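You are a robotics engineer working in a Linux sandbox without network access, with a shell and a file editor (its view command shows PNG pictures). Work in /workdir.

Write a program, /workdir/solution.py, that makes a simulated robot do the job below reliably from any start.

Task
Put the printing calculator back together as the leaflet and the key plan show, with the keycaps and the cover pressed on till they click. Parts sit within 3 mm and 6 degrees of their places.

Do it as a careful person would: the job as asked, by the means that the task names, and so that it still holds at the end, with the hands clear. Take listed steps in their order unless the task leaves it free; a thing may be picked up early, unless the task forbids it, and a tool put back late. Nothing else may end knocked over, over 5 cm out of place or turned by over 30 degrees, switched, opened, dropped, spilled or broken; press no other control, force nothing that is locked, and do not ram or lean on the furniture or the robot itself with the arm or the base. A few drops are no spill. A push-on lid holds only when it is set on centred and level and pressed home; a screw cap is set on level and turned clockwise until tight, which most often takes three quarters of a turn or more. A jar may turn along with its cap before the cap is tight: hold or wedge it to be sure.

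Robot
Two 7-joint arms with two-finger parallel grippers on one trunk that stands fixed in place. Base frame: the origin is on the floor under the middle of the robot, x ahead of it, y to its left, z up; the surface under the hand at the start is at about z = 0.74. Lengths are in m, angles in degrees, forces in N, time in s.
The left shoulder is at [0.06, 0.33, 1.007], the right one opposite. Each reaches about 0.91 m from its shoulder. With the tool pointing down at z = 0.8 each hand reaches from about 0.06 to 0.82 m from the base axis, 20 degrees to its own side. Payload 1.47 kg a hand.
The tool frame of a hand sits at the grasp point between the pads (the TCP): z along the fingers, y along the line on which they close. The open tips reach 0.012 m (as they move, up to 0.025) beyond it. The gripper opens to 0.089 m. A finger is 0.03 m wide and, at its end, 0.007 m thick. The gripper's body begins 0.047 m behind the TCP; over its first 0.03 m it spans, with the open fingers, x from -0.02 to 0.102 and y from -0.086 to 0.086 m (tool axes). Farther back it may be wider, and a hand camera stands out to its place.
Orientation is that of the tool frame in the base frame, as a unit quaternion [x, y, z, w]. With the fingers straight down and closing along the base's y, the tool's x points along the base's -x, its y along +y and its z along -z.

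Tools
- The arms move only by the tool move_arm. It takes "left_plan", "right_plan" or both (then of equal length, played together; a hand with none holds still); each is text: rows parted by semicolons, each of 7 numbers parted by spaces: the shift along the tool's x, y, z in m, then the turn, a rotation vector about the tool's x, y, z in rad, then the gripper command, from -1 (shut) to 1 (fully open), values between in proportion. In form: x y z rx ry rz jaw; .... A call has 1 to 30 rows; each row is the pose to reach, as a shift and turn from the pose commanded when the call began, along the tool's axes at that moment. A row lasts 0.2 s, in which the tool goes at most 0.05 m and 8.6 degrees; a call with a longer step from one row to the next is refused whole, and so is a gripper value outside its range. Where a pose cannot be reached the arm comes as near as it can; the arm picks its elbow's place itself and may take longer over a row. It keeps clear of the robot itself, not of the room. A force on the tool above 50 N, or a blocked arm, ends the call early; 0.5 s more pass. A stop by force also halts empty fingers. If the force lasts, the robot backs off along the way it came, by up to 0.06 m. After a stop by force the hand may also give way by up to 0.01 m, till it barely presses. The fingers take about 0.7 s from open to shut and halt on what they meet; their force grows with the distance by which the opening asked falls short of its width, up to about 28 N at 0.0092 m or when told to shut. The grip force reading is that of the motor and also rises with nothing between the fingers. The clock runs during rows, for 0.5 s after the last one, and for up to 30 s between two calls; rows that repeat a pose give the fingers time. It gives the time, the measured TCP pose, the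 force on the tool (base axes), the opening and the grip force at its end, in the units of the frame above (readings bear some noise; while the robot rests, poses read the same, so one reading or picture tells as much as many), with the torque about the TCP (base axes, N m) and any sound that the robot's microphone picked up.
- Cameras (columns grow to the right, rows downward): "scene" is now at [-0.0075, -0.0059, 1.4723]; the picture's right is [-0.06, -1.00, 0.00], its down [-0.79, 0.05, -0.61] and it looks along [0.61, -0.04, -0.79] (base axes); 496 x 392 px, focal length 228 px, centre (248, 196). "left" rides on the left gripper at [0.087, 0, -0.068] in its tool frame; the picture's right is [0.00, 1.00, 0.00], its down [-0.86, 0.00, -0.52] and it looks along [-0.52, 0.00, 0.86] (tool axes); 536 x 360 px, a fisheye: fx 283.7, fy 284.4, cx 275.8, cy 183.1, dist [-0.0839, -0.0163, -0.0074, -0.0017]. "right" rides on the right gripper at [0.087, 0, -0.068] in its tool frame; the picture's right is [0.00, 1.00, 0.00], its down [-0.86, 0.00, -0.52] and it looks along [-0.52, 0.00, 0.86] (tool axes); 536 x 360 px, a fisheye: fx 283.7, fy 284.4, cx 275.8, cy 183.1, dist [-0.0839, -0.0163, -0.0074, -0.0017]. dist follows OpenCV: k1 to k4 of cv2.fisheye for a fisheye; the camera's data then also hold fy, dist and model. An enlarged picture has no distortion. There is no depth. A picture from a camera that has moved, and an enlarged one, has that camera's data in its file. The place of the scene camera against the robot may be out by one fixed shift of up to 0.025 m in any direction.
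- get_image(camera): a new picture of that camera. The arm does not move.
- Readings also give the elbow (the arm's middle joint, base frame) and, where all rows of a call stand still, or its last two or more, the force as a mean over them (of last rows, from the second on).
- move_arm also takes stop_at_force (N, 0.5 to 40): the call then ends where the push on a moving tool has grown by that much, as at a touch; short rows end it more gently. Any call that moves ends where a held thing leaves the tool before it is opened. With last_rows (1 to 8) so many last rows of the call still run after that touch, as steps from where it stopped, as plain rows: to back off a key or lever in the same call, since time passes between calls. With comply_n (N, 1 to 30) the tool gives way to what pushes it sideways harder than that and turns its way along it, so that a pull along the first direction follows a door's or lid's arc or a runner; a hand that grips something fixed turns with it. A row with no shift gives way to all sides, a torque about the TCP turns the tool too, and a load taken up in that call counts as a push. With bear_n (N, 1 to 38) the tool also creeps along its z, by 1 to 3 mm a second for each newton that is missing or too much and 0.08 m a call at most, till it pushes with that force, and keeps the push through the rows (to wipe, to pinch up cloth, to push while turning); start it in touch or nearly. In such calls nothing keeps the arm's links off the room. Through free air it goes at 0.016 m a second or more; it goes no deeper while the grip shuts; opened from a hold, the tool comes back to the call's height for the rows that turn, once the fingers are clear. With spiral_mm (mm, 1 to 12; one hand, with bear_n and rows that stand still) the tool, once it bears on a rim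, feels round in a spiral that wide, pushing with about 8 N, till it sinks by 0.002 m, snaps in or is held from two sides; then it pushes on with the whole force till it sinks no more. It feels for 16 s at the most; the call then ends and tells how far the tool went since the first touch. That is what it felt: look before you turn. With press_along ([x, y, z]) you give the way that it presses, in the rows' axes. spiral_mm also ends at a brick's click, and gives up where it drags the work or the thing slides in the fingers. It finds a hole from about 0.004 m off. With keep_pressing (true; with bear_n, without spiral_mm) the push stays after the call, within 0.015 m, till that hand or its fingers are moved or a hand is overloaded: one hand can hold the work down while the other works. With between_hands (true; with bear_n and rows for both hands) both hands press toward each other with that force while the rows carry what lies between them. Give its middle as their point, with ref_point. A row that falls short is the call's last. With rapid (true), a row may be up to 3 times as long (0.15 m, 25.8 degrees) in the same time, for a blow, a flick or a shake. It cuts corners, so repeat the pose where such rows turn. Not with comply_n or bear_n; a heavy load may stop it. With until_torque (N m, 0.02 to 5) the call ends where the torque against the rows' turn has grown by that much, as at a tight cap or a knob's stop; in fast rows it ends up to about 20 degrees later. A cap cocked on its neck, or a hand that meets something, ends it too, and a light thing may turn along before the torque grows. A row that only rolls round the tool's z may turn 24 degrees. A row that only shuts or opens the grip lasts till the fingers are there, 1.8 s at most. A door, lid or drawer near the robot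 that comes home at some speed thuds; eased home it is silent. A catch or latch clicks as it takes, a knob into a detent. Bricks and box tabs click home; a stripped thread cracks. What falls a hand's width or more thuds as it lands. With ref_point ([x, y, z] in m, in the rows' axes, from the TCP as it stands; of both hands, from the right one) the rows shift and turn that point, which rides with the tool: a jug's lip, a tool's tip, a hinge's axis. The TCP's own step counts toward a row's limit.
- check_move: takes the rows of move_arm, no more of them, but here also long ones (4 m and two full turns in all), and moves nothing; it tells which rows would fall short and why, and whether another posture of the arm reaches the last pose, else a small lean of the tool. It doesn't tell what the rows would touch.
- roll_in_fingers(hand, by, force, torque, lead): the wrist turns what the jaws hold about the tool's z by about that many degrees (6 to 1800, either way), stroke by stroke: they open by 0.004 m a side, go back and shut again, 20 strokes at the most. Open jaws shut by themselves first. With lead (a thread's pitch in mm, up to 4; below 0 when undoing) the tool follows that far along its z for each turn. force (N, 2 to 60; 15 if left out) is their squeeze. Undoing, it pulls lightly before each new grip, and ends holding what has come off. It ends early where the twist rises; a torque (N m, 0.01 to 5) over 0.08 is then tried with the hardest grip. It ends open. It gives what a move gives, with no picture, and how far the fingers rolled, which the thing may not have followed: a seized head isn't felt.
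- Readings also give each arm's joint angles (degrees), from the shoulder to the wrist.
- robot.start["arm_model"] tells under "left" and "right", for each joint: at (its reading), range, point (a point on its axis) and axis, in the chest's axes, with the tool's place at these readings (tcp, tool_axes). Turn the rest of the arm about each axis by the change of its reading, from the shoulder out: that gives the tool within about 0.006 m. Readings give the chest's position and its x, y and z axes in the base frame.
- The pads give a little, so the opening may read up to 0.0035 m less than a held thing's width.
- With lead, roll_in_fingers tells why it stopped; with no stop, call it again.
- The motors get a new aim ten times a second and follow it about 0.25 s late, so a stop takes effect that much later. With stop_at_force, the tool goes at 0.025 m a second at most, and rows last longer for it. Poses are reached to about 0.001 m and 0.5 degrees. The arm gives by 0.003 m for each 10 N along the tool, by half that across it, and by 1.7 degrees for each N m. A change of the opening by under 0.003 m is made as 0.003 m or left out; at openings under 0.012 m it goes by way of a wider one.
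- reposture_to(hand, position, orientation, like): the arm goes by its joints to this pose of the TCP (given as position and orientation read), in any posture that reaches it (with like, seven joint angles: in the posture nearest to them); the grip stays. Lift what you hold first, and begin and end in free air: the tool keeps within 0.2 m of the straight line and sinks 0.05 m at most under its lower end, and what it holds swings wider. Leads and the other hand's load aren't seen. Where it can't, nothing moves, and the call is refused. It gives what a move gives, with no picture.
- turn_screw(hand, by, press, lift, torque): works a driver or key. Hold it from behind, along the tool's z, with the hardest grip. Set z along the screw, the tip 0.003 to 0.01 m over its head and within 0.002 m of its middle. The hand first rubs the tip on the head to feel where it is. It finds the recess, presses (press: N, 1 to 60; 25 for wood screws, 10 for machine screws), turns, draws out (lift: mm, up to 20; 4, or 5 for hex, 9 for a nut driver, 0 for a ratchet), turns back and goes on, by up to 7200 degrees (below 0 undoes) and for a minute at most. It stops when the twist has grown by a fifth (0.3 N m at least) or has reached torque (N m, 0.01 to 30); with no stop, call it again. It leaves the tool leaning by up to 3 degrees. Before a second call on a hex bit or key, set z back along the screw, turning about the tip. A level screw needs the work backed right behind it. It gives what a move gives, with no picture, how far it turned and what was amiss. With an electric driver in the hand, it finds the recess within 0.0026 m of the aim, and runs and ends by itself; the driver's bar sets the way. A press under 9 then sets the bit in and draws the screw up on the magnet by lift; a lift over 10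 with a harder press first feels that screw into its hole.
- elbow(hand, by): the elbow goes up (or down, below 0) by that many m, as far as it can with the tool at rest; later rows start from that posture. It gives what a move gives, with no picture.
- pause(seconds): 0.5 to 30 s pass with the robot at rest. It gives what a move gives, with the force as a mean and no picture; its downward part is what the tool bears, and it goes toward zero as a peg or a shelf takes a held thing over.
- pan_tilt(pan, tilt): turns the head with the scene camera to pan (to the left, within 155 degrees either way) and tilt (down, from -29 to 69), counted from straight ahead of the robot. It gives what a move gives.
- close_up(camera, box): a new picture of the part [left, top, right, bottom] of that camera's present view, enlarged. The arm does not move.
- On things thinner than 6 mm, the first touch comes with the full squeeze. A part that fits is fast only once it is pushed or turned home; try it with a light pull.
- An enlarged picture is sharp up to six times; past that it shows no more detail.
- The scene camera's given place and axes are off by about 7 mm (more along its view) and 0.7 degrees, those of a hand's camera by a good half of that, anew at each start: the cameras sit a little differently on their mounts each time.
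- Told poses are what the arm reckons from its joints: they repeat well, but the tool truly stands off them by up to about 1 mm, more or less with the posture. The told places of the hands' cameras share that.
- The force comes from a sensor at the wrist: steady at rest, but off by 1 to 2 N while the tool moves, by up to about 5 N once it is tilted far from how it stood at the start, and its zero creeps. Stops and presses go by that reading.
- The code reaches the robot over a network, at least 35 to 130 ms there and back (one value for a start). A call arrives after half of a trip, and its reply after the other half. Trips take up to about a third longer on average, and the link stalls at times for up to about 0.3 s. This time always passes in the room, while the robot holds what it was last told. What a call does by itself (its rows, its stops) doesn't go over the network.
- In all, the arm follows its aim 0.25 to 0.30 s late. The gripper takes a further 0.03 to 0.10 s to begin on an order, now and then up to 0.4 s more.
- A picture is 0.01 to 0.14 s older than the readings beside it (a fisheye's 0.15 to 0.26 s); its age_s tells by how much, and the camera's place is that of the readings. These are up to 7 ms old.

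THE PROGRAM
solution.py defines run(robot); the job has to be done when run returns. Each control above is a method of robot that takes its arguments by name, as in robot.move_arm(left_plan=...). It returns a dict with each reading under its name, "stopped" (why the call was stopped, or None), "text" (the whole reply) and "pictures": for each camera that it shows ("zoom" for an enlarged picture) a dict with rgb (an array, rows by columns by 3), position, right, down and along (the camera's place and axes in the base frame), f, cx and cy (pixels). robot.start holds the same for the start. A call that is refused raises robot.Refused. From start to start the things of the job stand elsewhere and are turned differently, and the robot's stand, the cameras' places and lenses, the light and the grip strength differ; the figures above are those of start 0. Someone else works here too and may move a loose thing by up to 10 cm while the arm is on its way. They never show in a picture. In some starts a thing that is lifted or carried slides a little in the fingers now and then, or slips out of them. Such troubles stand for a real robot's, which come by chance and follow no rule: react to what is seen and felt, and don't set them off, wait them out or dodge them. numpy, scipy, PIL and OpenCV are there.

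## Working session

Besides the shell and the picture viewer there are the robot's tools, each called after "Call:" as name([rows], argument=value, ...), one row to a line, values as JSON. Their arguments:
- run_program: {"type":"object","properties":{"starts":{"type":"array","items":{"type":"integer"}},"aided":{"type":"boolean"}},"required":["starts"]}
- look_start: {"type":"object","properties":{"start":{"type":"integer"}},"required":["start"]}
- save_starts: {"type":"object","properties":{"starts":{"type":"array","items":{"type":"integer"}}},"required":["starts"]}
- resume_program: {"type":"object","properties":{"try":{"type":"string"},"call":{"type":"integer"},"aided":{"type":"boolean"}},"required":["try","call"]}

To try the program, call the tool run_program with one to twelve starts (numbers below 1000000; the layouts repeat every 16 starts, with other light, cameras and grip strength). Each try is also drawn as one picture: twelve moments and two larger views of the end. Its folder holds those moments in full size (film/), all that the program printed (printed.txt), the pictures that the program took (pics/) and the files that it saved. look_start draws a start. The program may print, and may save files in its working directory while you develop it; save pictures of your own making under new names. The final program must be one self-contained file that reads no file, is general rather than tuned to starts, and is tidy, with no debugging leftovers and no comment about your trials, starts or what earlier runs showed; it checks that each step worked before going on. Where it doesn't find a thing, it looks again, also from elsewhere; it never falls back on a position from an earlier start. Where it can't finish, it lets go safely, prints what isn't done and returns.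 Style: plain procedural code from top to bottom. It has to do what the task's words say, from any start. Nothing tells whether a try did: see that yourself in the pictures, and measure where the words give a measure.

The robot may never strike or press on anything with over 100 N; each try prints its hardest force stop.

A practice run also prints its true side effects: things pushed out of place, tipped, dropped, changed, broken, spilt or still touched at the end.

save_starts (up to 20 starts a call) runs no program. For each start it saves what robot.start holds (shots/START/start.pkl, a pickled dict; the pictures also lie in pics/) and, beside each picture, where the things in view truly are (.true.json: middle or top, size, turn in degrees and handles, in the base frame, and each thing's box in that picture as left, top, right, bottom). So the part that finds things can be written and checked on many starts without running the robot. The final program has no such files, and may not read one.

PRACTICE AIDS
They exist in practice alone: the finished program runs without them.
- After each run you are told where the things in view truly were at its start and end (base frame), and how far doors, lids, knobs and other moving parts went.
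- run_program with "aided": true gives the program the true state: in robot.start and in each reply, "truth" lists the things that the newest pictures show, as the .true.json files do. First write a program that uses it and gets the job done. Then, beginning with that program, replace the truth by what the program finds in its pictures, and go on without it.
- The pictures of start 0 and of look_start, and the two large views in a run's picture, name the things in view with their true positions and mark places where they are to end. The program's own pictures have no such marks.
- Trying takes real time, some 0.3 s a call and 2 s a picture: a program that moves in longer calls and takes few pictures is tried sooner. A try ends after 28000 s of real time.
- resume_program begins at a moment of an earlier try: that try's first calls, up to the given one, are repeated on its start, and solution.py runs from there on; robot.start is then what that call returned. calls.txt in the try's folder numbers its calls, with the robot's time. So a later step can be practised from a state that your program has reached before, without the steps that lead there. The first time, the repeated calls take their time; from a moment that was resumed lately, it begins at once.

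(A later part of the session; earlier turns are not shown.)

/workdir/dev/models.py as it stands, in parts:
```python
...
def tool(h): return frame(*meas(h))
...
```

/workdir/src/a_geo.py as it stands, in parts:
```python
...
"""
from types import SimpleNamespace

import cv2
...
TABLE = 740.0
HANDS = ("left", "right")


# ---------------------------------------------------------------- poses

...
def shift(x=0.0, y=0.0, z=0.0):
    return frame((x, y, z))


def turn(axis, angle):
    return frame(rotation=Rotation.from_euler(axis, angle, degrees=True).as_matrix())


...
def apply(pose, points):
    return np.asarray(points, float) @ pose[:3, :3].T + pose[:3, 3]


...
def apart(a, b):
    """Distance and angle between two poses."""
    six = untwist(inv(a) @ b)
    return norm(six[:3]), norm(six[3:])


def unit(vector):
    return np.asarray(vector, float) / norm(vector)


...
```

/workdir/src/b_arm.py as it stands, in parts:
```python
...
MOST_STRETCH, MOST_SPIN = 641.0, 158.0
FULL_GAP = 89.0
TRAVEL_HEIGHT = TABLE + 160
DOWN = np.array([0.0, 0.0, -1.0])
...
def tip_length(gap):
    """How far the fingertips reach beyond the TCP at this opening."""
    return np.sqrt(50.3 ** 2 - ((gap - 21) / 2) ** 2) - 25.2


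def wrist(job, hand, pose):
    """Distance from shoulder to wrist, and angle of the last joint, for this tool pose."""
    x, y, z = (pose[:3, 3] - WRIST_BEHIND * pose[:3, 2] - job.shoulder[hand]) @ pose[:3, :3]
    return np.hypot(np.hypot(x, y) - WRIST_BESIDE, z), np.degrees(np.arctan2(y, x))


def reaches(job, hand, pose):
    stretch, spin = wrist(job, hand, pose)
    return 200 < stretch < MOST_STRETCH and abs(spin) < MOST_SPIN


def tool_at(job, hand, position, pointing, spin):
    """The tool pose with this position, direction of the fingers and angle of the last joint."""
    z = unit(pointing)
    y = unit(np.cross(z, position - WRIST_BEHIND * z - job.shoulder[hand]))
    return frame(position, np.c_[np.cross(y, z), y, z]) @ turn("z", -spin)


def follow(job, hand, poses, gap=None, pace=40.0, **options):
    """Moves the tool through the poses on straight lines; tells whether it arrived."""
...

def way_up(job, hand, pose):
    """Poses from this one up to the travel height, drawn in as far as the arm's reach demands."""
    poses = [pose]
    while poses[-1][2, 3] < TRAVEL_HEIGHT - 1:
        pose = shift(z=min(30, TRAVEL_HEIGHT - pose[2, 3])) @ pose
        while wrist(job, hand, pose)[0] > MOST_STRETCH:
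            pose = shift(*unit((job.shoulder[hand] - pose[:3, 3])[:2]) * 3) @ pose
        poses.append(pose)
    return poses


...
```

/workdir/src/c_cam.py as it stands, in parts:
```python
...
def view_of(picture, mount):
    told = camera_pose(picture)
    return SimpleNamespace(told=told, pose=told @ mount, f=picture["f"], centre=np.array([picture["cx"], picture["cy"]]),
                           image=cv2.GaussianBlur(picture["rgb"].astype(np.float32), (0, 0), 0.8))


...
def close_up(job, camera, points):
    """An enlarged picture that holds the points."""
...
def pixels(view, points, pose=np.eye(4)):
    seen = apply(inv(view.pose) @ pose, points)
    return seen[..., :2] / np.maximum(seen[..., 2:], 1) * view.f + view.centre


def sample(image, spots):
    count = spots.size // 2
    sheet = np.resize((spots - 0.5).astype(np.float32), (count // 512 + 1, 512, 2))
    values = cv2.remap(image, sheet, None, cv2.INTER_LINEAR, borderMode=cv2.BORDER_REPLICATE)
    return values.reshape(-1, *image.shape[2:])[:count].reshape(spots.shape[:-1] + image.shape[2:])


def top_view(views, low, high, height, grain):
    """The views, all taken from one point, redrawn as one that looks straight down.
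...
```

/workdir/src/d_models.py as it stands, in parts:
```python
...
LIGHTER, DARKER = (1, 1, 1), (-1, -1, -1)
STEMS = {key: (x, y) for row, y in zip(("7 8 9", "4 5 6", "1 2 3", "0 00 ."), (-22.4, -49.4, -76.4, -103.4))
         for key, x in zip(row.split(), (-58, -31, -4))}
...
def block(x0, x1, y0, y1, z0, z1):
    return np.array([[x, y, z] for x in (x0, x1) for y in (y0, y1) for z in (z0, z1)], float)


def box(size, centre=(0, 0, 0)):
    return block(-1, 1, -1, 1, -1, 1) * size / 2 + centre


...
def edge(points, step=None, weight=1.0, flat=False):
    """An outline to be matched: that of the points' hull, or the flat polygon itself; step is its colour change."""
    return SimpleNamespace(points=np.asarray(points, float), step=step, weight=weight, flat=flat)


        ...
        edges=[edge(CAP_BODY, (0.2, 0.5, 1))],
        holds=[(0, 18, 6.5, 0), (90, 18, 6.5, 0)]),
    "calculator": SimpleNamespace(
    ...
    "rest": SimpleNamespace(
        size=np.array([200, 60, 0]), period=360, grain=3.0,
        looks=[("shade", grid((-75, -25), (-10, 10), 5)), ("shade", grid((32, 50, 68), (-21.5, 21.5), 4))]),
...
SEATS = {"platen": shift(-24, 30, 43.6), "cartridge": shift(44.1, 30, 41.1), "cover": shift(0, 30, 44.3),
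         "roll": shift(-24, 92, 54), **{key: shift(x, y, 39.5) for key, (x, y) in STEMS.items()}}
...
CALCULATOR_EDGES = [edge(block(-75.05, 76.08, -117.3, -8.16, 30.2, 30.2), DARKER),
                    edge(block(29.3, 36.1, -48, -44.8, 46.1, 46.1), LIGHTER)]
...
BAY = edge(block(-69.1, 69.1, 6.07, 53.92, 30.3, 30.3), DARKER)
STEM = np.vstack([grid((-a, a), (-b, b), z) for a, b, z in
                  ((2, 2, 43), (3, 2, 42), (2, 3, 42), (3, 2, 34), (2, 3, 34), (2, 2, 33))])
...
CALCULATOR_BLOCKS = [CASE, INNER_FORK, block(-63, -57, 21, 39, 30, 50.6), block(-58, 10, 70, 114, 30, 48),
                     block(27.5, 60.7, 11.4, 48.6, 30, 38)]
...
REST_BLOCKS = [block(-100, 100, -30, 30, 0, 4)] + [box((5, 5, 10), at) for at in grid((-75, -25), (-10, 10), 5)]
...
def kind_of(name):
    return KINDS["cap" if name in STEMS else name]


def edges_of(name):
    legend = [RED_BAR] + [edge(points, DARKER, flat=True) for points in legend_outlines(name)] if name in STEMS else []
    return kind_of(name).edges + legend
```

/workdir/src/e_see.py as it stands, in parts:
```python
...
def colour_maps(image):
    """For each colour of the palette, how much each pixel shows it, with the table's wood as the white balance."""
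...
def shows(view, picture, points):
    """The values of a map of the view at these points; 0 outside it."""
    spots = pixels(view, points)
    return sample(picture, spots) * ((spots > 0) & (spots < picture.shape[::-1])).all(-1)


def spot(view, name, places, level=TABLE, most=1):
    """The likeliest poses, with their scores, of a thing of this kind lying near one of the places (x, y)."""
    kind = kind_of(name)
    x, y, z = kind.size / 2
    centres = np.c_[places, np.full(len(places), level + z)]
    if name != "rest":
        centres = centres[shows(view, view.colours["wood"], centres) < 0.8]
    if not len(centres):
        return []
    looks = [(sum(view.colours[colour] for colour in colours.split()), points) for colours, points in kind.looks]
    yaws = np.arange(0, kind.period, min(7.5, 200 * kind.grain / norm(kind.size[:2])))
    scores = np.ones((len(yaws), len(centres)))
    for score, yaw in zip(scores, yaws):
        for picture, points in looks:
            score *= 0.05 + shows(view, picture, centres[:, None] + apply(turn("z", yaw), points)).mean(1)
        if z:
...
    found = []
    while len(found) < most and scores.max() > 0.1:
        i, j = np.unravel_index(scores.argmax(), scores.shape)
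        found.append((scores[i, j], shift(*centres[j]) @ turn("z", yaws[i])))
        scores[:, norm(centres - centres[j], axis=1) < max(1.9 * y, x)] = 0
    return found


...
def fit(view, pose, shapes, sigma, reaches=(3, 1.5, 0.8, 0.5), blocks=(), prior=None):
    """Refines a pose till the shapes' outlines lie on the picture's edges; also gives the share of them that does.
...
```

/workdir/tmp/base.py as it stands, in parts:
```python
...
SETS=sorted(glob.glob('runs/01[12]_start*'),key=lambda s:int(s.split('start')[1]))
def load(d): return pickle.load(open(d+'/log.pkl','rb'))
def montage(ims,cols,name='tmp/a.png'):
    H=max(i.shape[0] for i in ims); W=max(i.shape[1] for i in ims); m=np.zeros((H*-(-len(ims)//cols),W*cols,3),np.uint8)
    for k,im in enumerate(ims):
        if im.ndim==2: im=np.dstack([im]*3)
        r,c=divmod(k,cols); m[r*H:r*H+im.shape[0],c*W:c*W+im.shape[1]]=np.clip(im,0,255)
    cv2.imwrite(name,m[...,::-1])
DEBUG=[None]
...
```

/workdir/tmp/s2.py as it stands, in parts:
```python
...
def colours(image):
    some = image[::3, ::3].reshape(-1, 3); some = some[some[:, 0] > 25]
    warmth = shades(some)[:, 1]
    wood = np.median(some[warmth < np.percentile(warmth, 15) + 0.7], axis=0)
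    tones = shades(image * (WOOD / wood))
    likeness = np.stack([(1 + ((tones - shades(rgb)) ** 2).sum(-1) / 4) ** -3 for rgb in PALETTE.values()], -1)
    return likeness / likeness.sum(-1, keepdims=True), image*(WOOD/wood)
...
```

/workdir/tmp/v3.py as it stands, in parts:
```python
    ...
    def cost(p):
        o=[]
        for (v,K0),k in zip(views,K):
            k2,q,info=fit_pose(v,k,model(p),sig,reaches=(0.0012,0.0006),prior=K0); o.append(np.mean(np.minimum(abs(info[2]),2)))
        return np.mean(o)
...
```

View /workdir/tmp/a.png

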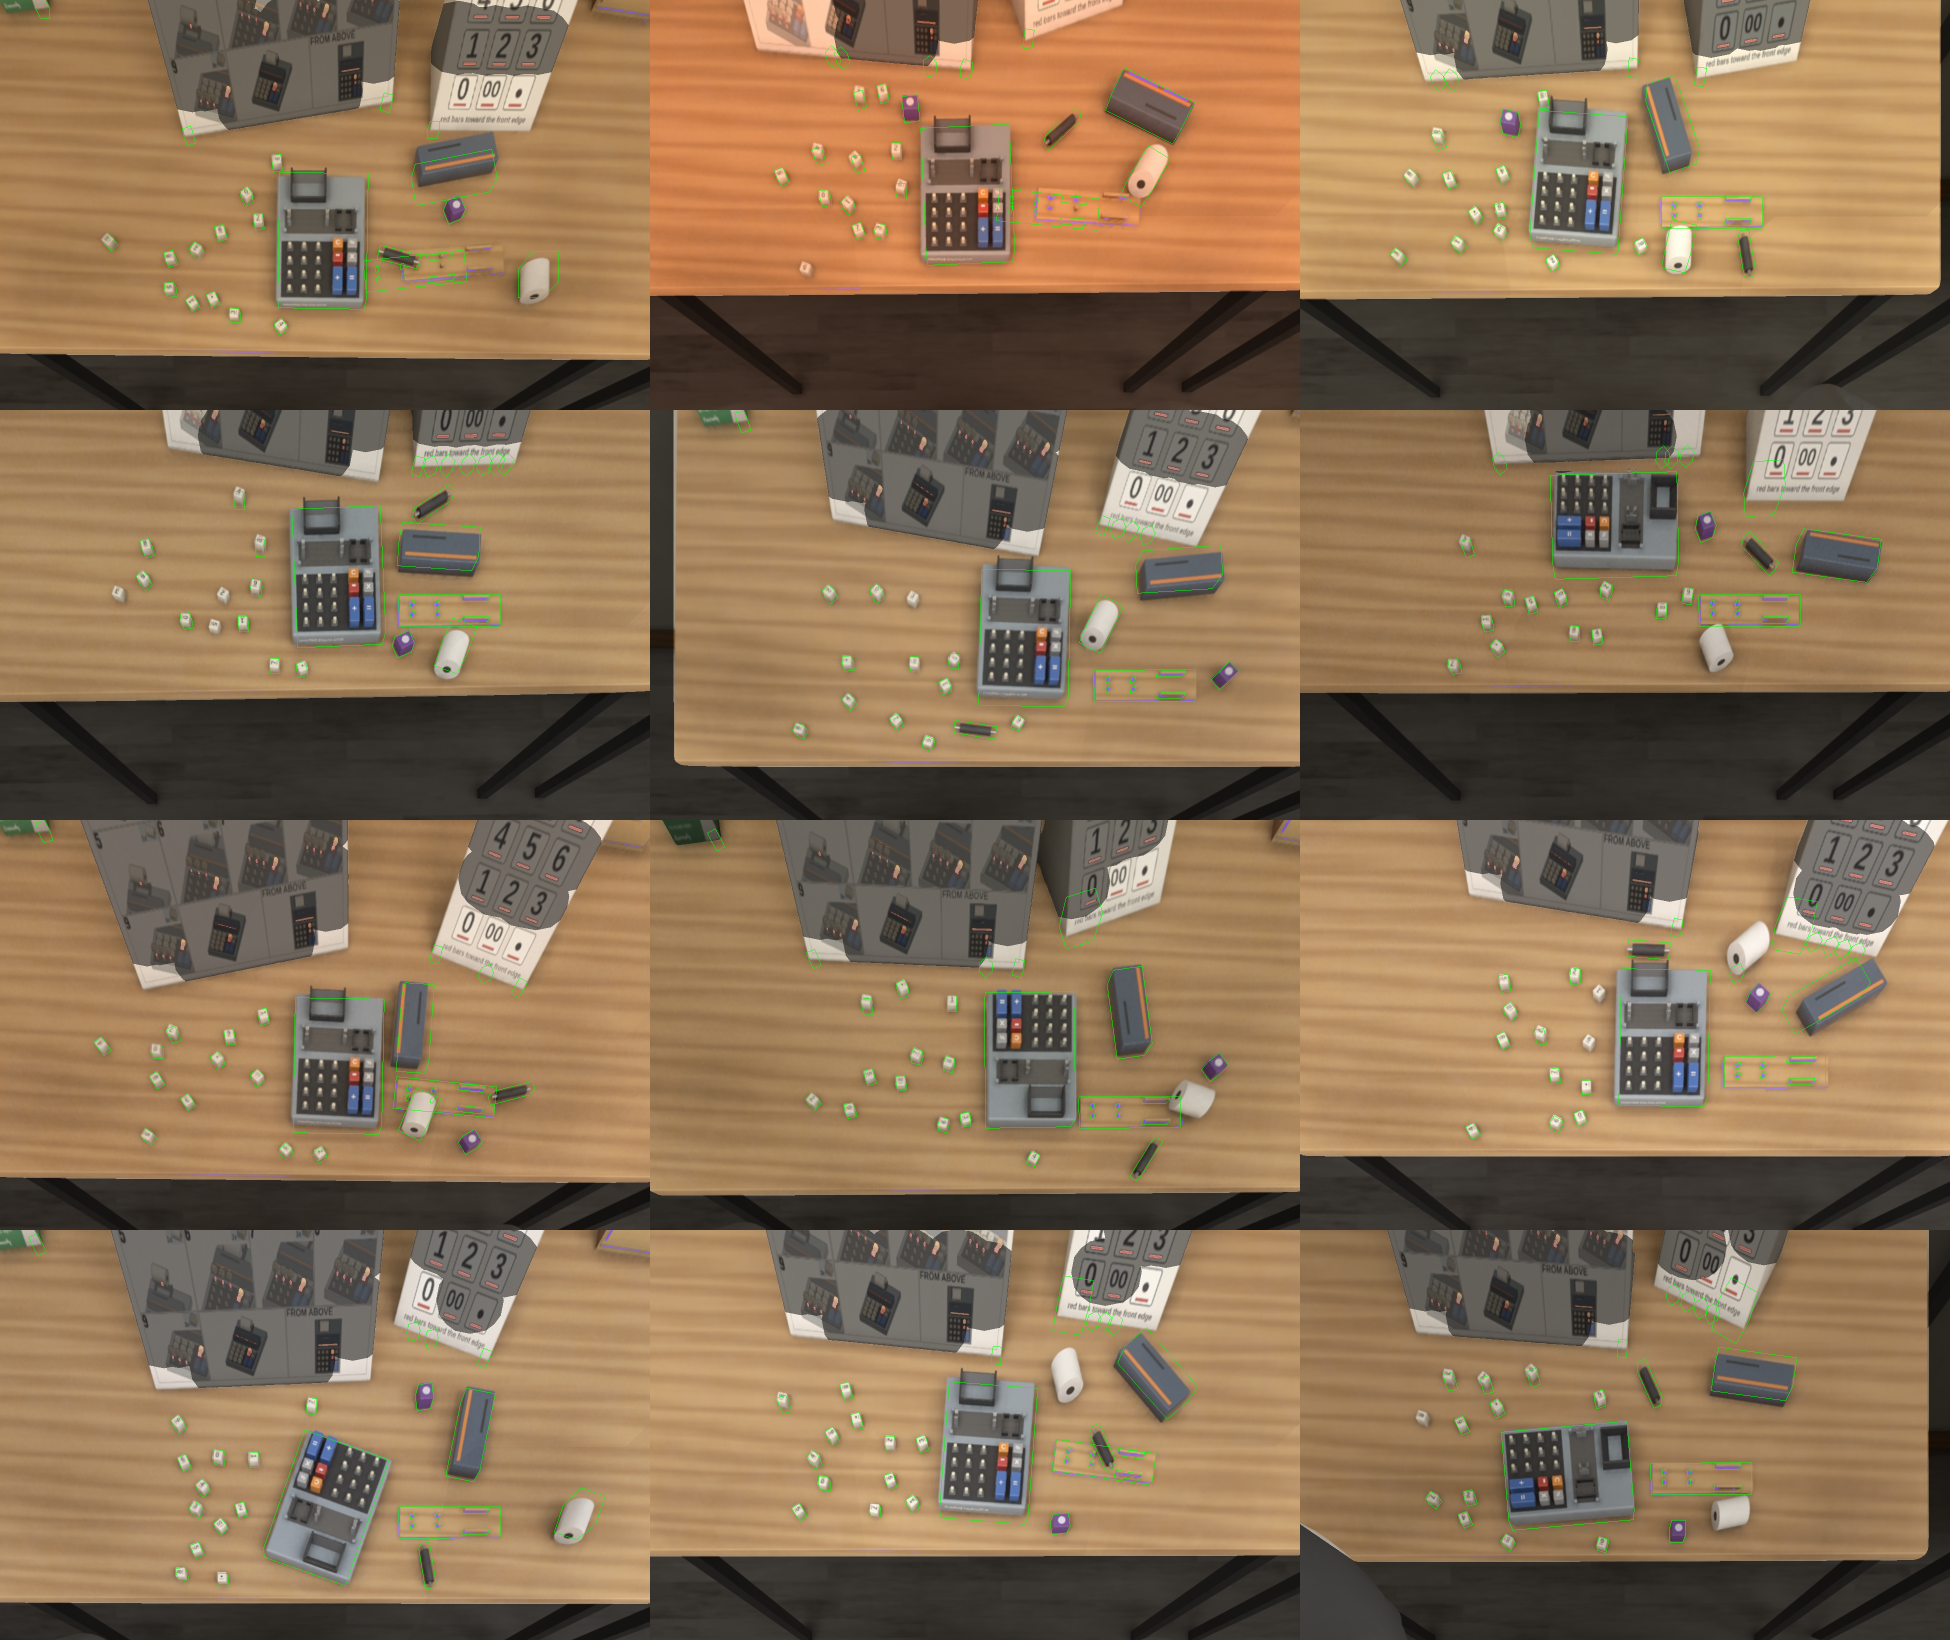

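```bash
cd /workdir; python - <<'E'
s=open('src/e_see.py').read()
old=s[s.index('            rims = ['):s.index('    found = []\n    while')]
new='''            around = [apply(turn("z", yaw), rim(x + 2 * kind.grain, y + 2 * kind.grain, at)) for at in (-z, z)]
            score *= 0.05 + shows(view, view.colours["wood"], centres[:, None, None] + around).max(1).mean(1)
'''
open('src/e_see.py','w').write(s.replace(old,new))
E
cat > tmp/u4.py <<'E'
exec(open('/workdir/tmp/base.py').read())
ims=[]; C={0:(520,-260),2:(640,-310),8:(480,-300),14:(560,-290),10:(470,-360),4:(640,-300)}
tops={}
for d in SETS:
    n=int(d.split('start')[1])
    L=load(d); tiles=[view_of(x,np.eye(4)) for t,x in L if t=='tile']
    if n not in C: continue
    top=top_view(tiles,(220,-680),(1040,620),TABLE,1.0); top.colours=colour_maps(top.image)
    g=top.image[...,1]; sh=np.clip((cv2.morphologyEx(g,cv2.MORPH_CLOSE,np.ones((11,11),np.uint8))/(g+1)-1.04)/0.15,0,1)*top.colours['wood']
    sh2=np.clip((cv2.medianBlur(g.astype(np.uint8),15)/(g+1)-1.03)/0.1,0,1)
    c,r=int(C[n][0]-220),int(620-C[n][1])
    for a in (255*(top.image/255)**0.7,sh*255,sh2*255): ims.append(cv2.resize(np.ascontiguousarray(np.rot90(a[r-150:r+150,c-70:c+70])),None,fx=2,fy=2))
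montage(ims,3)
E
timeout 100 python tmp/u4.py
```

```text
(no output)
```

View /workdir/tmp/a.png

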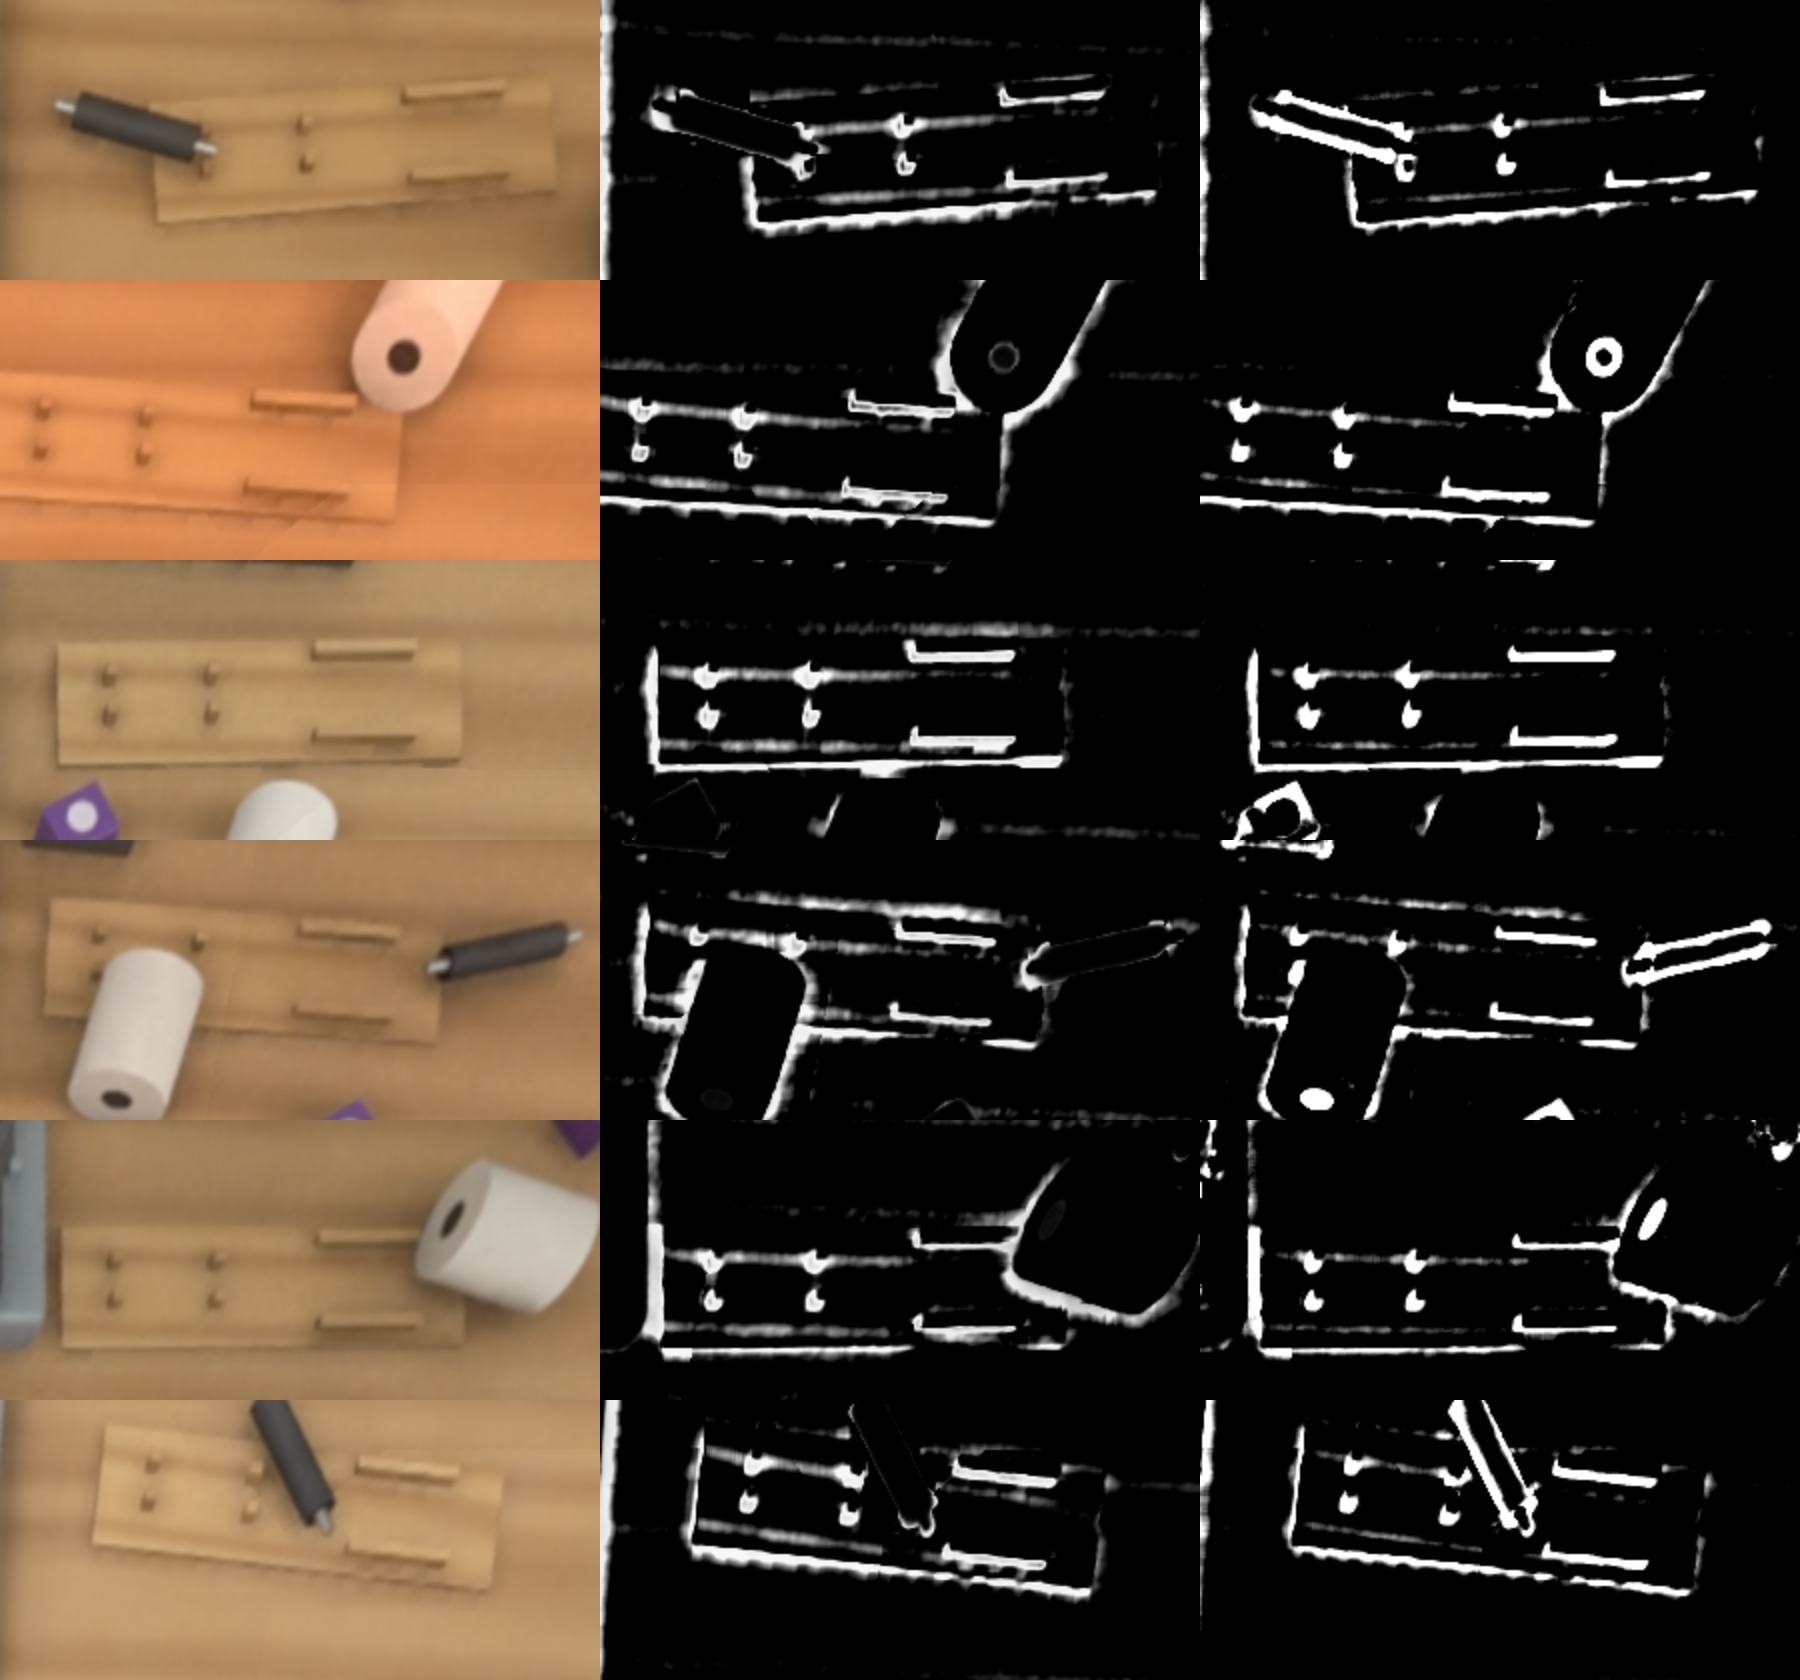

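```bash
cd /workdir
python - <<'E'
s=open('src/a_geo.py').read()
s=s.replace('from types import SimpleNamespace\n','from functools import cache\nfrom itertools import product\nfrom types import SimpleNamespace\n')
open('src/a_geo.py','w').write(s)
m=open('src/d_models.py').read()
m=m.replace('holds=[(0, 18, 6.5, 0), (90, 18, 6.5, 0)]','holds=[(yaw, 18, depth, 0) for depth in (10, 6.5) for yaw in (0, 90)]')
m=m.replace('size=np.array([200, 60, 0]), period=360, grain=3.0','size=np.array([200, 60, 0]), period=360, grain=2.5')
open('src/d_models.py','w').write(m)
b=open('src/b_arm.py').read()
b=b[:b.index('def way_up')]
open('src/b_arm.py','w').write(b)
E
cat > src/f_room.py <<'E'
# ---------------------------------------------------------------- room for the gripper

BOARD_HEIGHT, BOARD_SLOPE = 280.0, 0.6
GRIPPER_BODY = [block(-26, 26, -54, 54, -85, -47), block(26, 106, -17, 17, -100, -58), block(-58, 50, -54, 54, -250, -85)]


def finger_blocks(gap):
    tip, face = tip_length(gap), gap / 2
    finger = [block(-13, 13, face, face + 8, tip - 3, tip), block(-16, 16, face, face + 8, tip - 42, tip - 3),
              block(-8.5, 8.5, face + 8, face + 15, tip - 42, tip - 8),
              block(-10, 10, face, face + 35, tip - 62, tip - 46), block(-10, 10, face, face + 53, tip - 80, tip - 62)]
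    return finger + [corners * (1, -1, 1) for corners in finger]


def lattice(corners, step):
    sides = [np.linspace(low, high, int((high - low) / step) + 2) for low, high in zip(corners.min(0), corners.max(0))]
    return np.array(list(product(*sides)))


@cache
def gripper_points(gap):
    return np.vstack([lattice(corners, 5 if corners[:, 2].max() > 0 else 12) for corners in finger_blocks(gap)]
                     + [lattice(corners, 30) for corners in GRIPPER_BODY])


def calculator_blocks(job):
    return ([(job.calculator, corners) for corners in CALCULATOR_BLOCKS]
            + [(job.calculator @ SEATS[name], box(kind_of(name).size)) for name in job.fitted])


def rest_blocks(job):
    return [] if job.rest is None else [(job.rest, corners) for corners in REST_BLOCKS]


def obstacles(job, but=None):
    loose = [(pose, box(kind_of(name).size)) for name, pose in job.loose.items() if name != but]
    return calculator_blocks(job) + rest_blocks(job) + loose


def distances(points, blocks):
    """How far each point is from the nearest of the blocks, each given as its pose and its corners."""
    nearest = np.full(len(points), np.inf)
    for pose, corners in blocks:
        local = (points - pose[:3, 3]) @ pose[:3, :3]
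        outside = np.maximum(np.maximum(corners.min(0) - local, local - corners.max(0)), 0)
        nearest = np.minimum(nearest, (outside ** 2).sum(1))
    return np.sqrt(nearest)


def board_distances(job, points):
    """How far each point is from the leaflet and the key plan, which lean back."""
    height = points[:, 2] - TABLE
    feet = points - np.outer(height, (BOARD_SLOPE, 0, 1))
    return np.where(height < BOARD_HEIGHT, sample(job.map.to_boards, pixels(job.map, feet)), np.inf)


def room(job, tool, gap, blocks):
    """The gripper's least distance from the table, the boards and the blocks."""
    points = apply(tool, gripper_points(gap))
    low = points[points[:, 2] < TABLE + 90]
    return min(points[:, 2].min() - TABLE, board_distances(job, points).min() - 5, distances(low, blocks).min(initial=99))


# ---------------------------------------------------------------- going from place to place

def drawn_in(job, hand, pose):
    """The pose, drawn toward the shoulder as far as the arm's reach and the boards demand."""
    step = shift(*unit((job.shoulder[hand] - pose[:3, 3])[:2]) * 4)
    for _ in range(40):
        clear = job.map is None or board_distances(job, apply(pose, gripper_points(FULL_GAP))).min() > 15
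        if clear and wrist(job, hand, pose)[0] < MOST_STRETCH:
            break
        pose = step @ pose
    return pose


def way_up(job, hand, pose):
    poses = [pose]
    while poses[-1][2, 3] < TRAVEL_HEIGHT - 1:
        poses.append(drawn_in(job, hand, shift(z=min(30, TRAVEL_HEIGHT - poses[-1][2, 3])) @ poses[-1]))
    return poses


def travel(job, hand, goal, gap=None):
    """Takes the tool over everything on the table to the goal, turning the way its last joint allows."""
    up, down = way_up(job, hand, job.aim[hand]), way_up(job, hand, goal)[::-1]
    a, b = up[-1], down[0]
    joint = job.reading[hand + "_joint angles"][6] * SIDE[hand]
    spin_a = joint + (wrist(job, hand, a)[1] - joint + 180) % 360 - 180
    spin_b = wrist(job, hand, b)[1]
    count = int(max(apart(a, b)[0] / 38, (abs(spin_b - spin_a) + apart(a, b)[0] / 8) / 7)) + 1
    across = [tool_at(job, hand, (a + t * (b - a))[:3, 3], (a + t * (b - a))[:3, 2], spin_a + t * (spin_b - spin_a))
              for t in np.arange(1, count) / count]
    return follow(job, hand, up[1:] + [drawn_in(job, hand, pose) for pose in across] + down + [goal], gap)


def park(job, hand):
    """Takes the hand out of the way of the other one and of the scene camera."""
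    place = np.array([230, 580 * SIDE[hand], TABLE + 270])
    if norm(job.aim[hand][:3, 3] - place) > 10:
        spin = np.clip(job.reading[hand + "_joint angles"][6] * SIDE[hand], -90, 90)
        travel(job, hand, tool_at(job, hand, place, DOWN, spin))


def go(job, hand, goal, gap=None):
    park(job, OTHER[hand])
    return travel(job, hand, goal, gap)


E
cat > src/g_plan.py <<'E'
# ---------------------------------------------------------------- choosing grips

OPENING, HOVER = 8, 45.0
PITCHES = (0, 10, -10, 20, -20, 30, -30, 40, -40, 50, -50)


def tool_on(yaw, pitch, gap, spare):
    """The tool pose whose fingers end level with the origin, pitched about the line on which they close.

    The lower corner of pitched pads lies spare mm beyond the origin.
    """
    pose = turn("z", yaw) @ turn("y", 180 + pitch)
    side = np.sign(-pitch)
    corner = apply(pose, (13 * side, 0, tip_length(gap) - 3))
    return shift(*np.r_[unit(pose[:2, 0]) * side * spare, 3] - corner) @ pose


@cache
def grips_of(name):
    """The ways to hold a part: the tool's pose in the part's frame, the width between the pads, and a cost."""
    kind, grips = kind_of(name), []
    for (yaw, width, depth, along), flip, pitch in product(kind.holds, (0, 180), PITCHES):
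        run = abs(apply(turn("z", yaw), kind.size)[0])
        pose = turn("z", yaw) @ shift(along, 0, kind.size[2] / 2 - depth) @ tool_on(flip, pitch, width, min(13, run / 4))
        grips.append(SimpleNamespace(pose=pose, width=width, cost=abs(along) / 15 + abs(depth - kind.holds[0][2]) / 4))
    return grips


def strain(job, hand, tool):
    """How awkward a pose is for this arm; infinite where it, or the hover above it, is out of reach."""
    if not (reaches(job, hand, tool) and reaches(job, hand, shift(z=HOVER) @ tool)):
        return np.inf
    stretch, spin = wrist(job, hand, tool)
    lean = np.degrees(np.arccos(min(-tool[2, 2], 1)))
    across = max(-SIDE[hand] * tool[1, 3], 0)
    return lean / 10 + 4 * max(-tool[2, 0], 0) + (spin / 130) ** 2 + max(stretch - 610, 0) / 30 + (across / 150) ** 2


def cramp(job, tool, gap, blocks):
    """How tight it is round the gripper; infinite where it would touch something."""
    space = room(job, tool, gap, blocks)
    return np.inf if space < 0.7 else max(4 - space, 0)


def alike(name, pose):
    """The poses in which the part lies just as it does in this one."""
    rolls = (0, 15, -15) if kind_of(name).round else (0,)
    turns = (0,) if name in STEMS else range(0, 360, kind_of(name).period)
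    return [pose @ turn("z", yaw) @ turn("x", roll) for yaw in turns for roll in rolls]


def release_pose(job, name):
    return job.calculator @ shift(z=kind_of(name).free) @ SEATS[name]


def plan(job, name, start, goal, blocks):
    """The easiest way to carry a part from the start to the goal; None if there is none."""
    ways = []
    for hand, grip in product(HANDS, grips_of(name)):
        starts, goals = ([(strain(job, hand, pose @ grip.pose), pose) for pose in alike(name, end)] for end in (start, goal))
        ways += [SimpleNamespace(cost=grip.cost + a + b, hand=hand, grip=grip, start=here, goal=there)
                 for (a, here), (b, there) in product(starts, goals) if a + b < np.inf]
    best = SimpleNamespace(cost=np.inf)
    for way in sorted(ways, key=lambda way: way.cost):
        for pose in (way.start, way.goal):
            if way.cost < best.cost:
                way.cost += cramp(job, pose @ way.grip.pose, way.grip.width + OPENING, blocks)
        best = min(best, way, key=lambda way: way.cost)
    return best if best.cost < np.inf else None


E
python - <<'E'
s=open('/workdir/src/a_geo.py').read()
s=s.replace('HANDS = ("left", "right")\n','HANDS = ("left", "right")\nSIDE = {"left": 1, "right": -1}\nOTHER = {"left": "right", "right": "left"}\n')
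open('/workdir/src/a_geo.py','w').write(s)
E
cat > src/h_survey.py <<'E'
# ---------------------------------------------------------------- the table as the scene camera shows it

MAP_LOW, MAP_HIGH = (220, -680), (1040, 620)


def distance_map(mask):
    return cv2.distanceTransform((~mask).astype(np.uint8), cv2.DIST_L2, 5)


def grown(mask, by):
    return distance_map(mask) <= by


def shrunk(mask, by):
    return distance_map(~mask) > by


def covered(view, blocks):
    """The pixels that the blocks cover."""
    mask = np.zeros(view.image.shape[:2], np.uint8)
    for pose, corners in blocks:
        cv2.fillConvexPoly(mask, cv2.convexHull(pixels(view, corners, pose).astype(np.int32)), 1)
    return mask > 0


def places_in(view, mask, name):
    kind = kind_of(name)
    axes = [np.arange(low, high, kind.grain) for low, high in zip(MAP_LOW, MAP_HIGH)]
    centres = np.stack(np.meshgrid(*axes, TABLE + kind.size[2] / 2), -1).reshape(-1, 3)
    return centres[shows(view, mask.astype(np.float32), centres) > 0.5, :2]


def picture_table(job, pan=0):
    for hand in HANDS:
        park(job, hand)
    job.robot.pan_tilt(pan=pan, tilt=52)
    job.lens["scene"] = job.robot.get_image(camera="scene")["pictures"]["scene"]
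    return [close_up(job, "scene", block(x0, x1, y, y + 440, TABLE, TABLE + 50))
            for x0, x1 in ((240, 580), (580, 1020)) for y in (-670, -250, 170)]


def map_table(job, tiles):
    """Notes where the table, the calculator, the boards and the rest are; tells whether the calculator shows."""
    top = top_view(tiles, MAP_LOW, MAP_HIGH, TABLE, 1.0)
    top.colours = colour_maps(top.image)
    wood = (top.colours["wood"] > 0.5) & top.seen
    bare = top.ground[shrunk(wood, 12)]
    table = grown(covered(top, [(np.eye(4), np.vstack([bare, bare * (0, 1, 1) + (MAP_HIGH[0], 0, 0)]))]), 12)
    top.to_edge = distance_map(~table)
    solid = table & ~wood
    found = spot(top, "calculator", places_in(top, grown(cv2.blur(top.colours["blue"], (9, 9)) > 0.6, 120), "calculator"))
    if not found:
        return False
    job.calculator = fit_calculator(job, top, found[0][1], (10, 10, 0.5, 0.2, 0.2, 3), (8, 5, 3, 2))[0]
    solid &= ~grown(covered(top, calculator_blocks(job)), 3)
    boards = grown(shrunk(table & ~grown(shrunk(~solid, 7), 7), 48), 48)
    boards = grown(boards, 25) & solid
    top.to_boards = distance_map(boards)
    top.islands = solid & ~boards & (top.to_edge > 8)
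    green = top.image[..., 1]
    shade = np.clip((cv2.medianBlur(green.astype(np.uint8), 15) / (green + 1) - 1.03) / 0.1, 0, 1)
    shade *= cv2.medianBlur(wood.astype(np.uint8), 21) * (top.to_edge > 25)
    top.colours["shade"] = cv2.GaussianBlur(shade.astype(np.float32), (0, 0), 1.5)
    busy = cv2.GaussianBlur(top.colours["shade"], (0, 0), 35)
    found = spot(top, "rest", places_in(top, busy > 0.5 * busy.max(), "rest"))
    job.rest = found[0][1] if found and found[0][0] > 0.2 else None
    job.map = top
    return True


def leads_in(view, mask, names):
    """Where loose parts of these kinds seem to lie within the mask: a list of kinds and poses."""
    leads = []
    for name in names:
        for score, pose in spot(view, name, places_in(view, mask, name), most=14 if name == "cap" else 1):
            if score > 0.45:
                leads.append((name, pose))
                mask = mask & ~covered(view, [(pose, box(kind_of(name).size + 4))])
                if DEBUG: DEBUG.append(("lead", name, score))  # DBG
    return leads


E
cat >> src/e_see.py <<'E'
def fit_calculator(job, view, pose, sigma, reaches, blocks=()):
    """Fits the calculator, with the caps that are on it by now."""
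    shapes = CALCULATOR_EDGES + ([] if "cover" in job.fitted else [BAY])
    for key, (x, y) in STEMS.items():
        shapes += [edge(apply(SEATS[key], shape.points), shape.step, 0.3, shape.flat) for shape in edges_of(key)] \
            if key in job.fitted else [edge(STEM + (x, y, 0), LIGHTER)]
    own = [(pose @ inv(job.calculator) @ at, corners) for at, corners in calculator_blocks(job)]
    return fit(view, pose, shapes, sigma, reaches, own + list(blocks))


E
cat > tmp/u5.py <<'E'
exec(open('/workdir/tmp/base.py').read())
ims=[]; JOBS={}
for d in SETS:
    L=load(d); tiles=[view_of(x,np.eye(4)) for t,x in L if t=='tile']
    t0=time.time(); job=SimpleNamespace(fitted=[],loose={},calculator=np.eye(4),rest=None,map=None); del DEBUG[1:]
    map_table(job,tiles); top=job.map; t1=time.time()
    leads=leads_in(top,top.islands,('cover','roll','cartridge','platen','cap'))
    print(d,round(t1-t0,1),round(time.time()-t1,1),len(leads),[round(float(x[2]),2) for x in DEBUG[1:] if len(x)==3],flush=True)
    im=np.clip(255*(top.image/255)**0.7,0,255).astype(np.uint8).copy(); im[top.to_boards==0]//=2; im[top.to_edge==0]//=3
    for T,b in rest_blocks(job)+calculator_blocks(job)[:5]+[(T,box(kind_of(n).size)) for n,T in leads]:
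        cv2.polylines(im,[cv2.convexHull(pixels(top,b,T).astype(np.int32))],True,(0,255,0),1)
    ims.append(np.rot90(im))
montage([cv2.resize(np.ascontiguousarray(i),None,fx=.5,fy=.5,interpolation=cv2.INTER_AREA) for i in ims],3,'tmp/a.png')
E
timeout 500 python tmp/u5.py
```

```text
runs/012_start0 3.2 3.4 18 [0.83, 1.01, 0.98, 0.98, 1.05, 1.05, 1.05, 1.05, 1.05, 1.05, 1.05, 1.05, 1.05, 1.04, 1.04, 1.04, 0.81, 0.51]
runs/011_start2 2.7 3.3 18 [0.94, 0.97, 0.91, 1.0, 1.04, 1.04, 1.04, 1.04, 1.04, 1.04, 1.04, 1.04, 1.04, 1.03, 1.03, 1.03, 0.75, 0.73]
runs/012_start3 2.8 3.0 16 [0.95, 1.01, 0.9, 0.79, 1.05, 1.05, 1.05, 1.04, 1.04, 1.04, 1.04, 1.04, 1.04, 1.04, 1.02, 0.86]
runs/012_start4 2.7 3.1 17 [0.92, 1.0, 1.01, 1.01, 1.05, 1.05, 1.05, 1.05, 1.04, 1.04, 1.04, 1.04, 1.04, 1.04, 1.04, 1.03, 0.48]
runs/012_start5 2.6 4.0 18 [0.9, 1.0, 0.91, 1.0, 1.05, 1.05, 1.05, 1.05, 1.05, 1.05, 1.05, 1.05, 1.05, 1.04, 1.04, 1.04, 0.84, 0.56]
runs/011_start6 2.7 3.3 16 [0.94, 1.03, 0.97, 0.96, 1.05, 1.05, 1.05, 1.05, 1.05, 1.05, 1.05, 1.04, 1.04, 1.04, 1.04, 1.04]
runs/012_start8 2.8 3.5 18 [0.9, 1.0, 0.98, 0.83, 1.05, 1.05, 1.05, 1.05, 1.05, 1.05, 1.04, 1.04, 1.04, 1.04, 1.04, 1.04, 0.79, 0.5]
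runs/012_start10 2.7 4.1 18 [0.97, 0.96, 0.86, 0.88, 1.05, 1.05, 1.05, 1.05, 1.05, 1.05, 1.04, 1.04, 1.04, 1.04, 1.04, 1.04, 0.84, 0.57]
runs/012_start12 2.8 3.1 17 [0.92, 1.0, 0.96, 1.04, 1.05, 1.05, 1.05, 1.05, 1.05, 1.05, 1.05, 1.05, 1.04, 1.04, 1.04, 1.04, 0.65]
runs/012_start13 2.6 3.6 18 [0.94, 0.96, 0.96, 0.87, 1.05, 1.05, 1.05, 1.05, 1.05, 1.04, 1.04, 1.04, 1.04, 1.04, 1.04, 1.04, 0.84, 0.58]
runs/012_start14 3.0 3.3 16 [0.97, 1.0, 1.02, 0.84, 1.05, 1.05, 1.05, 1.05, 1.05, 1.04, 1.04, 1.04, 1.04, 1.04, 1.04, 1.04]
runs/012_start15 2.5 3.2 16 [0.89, 1.01, 1.0, 0.87, 1.05, 1.05, 1.04, 1.04, 1.04, 1.04, 1.04, 1.04, 1.04, 1.03, 1.02, 1.01]
```

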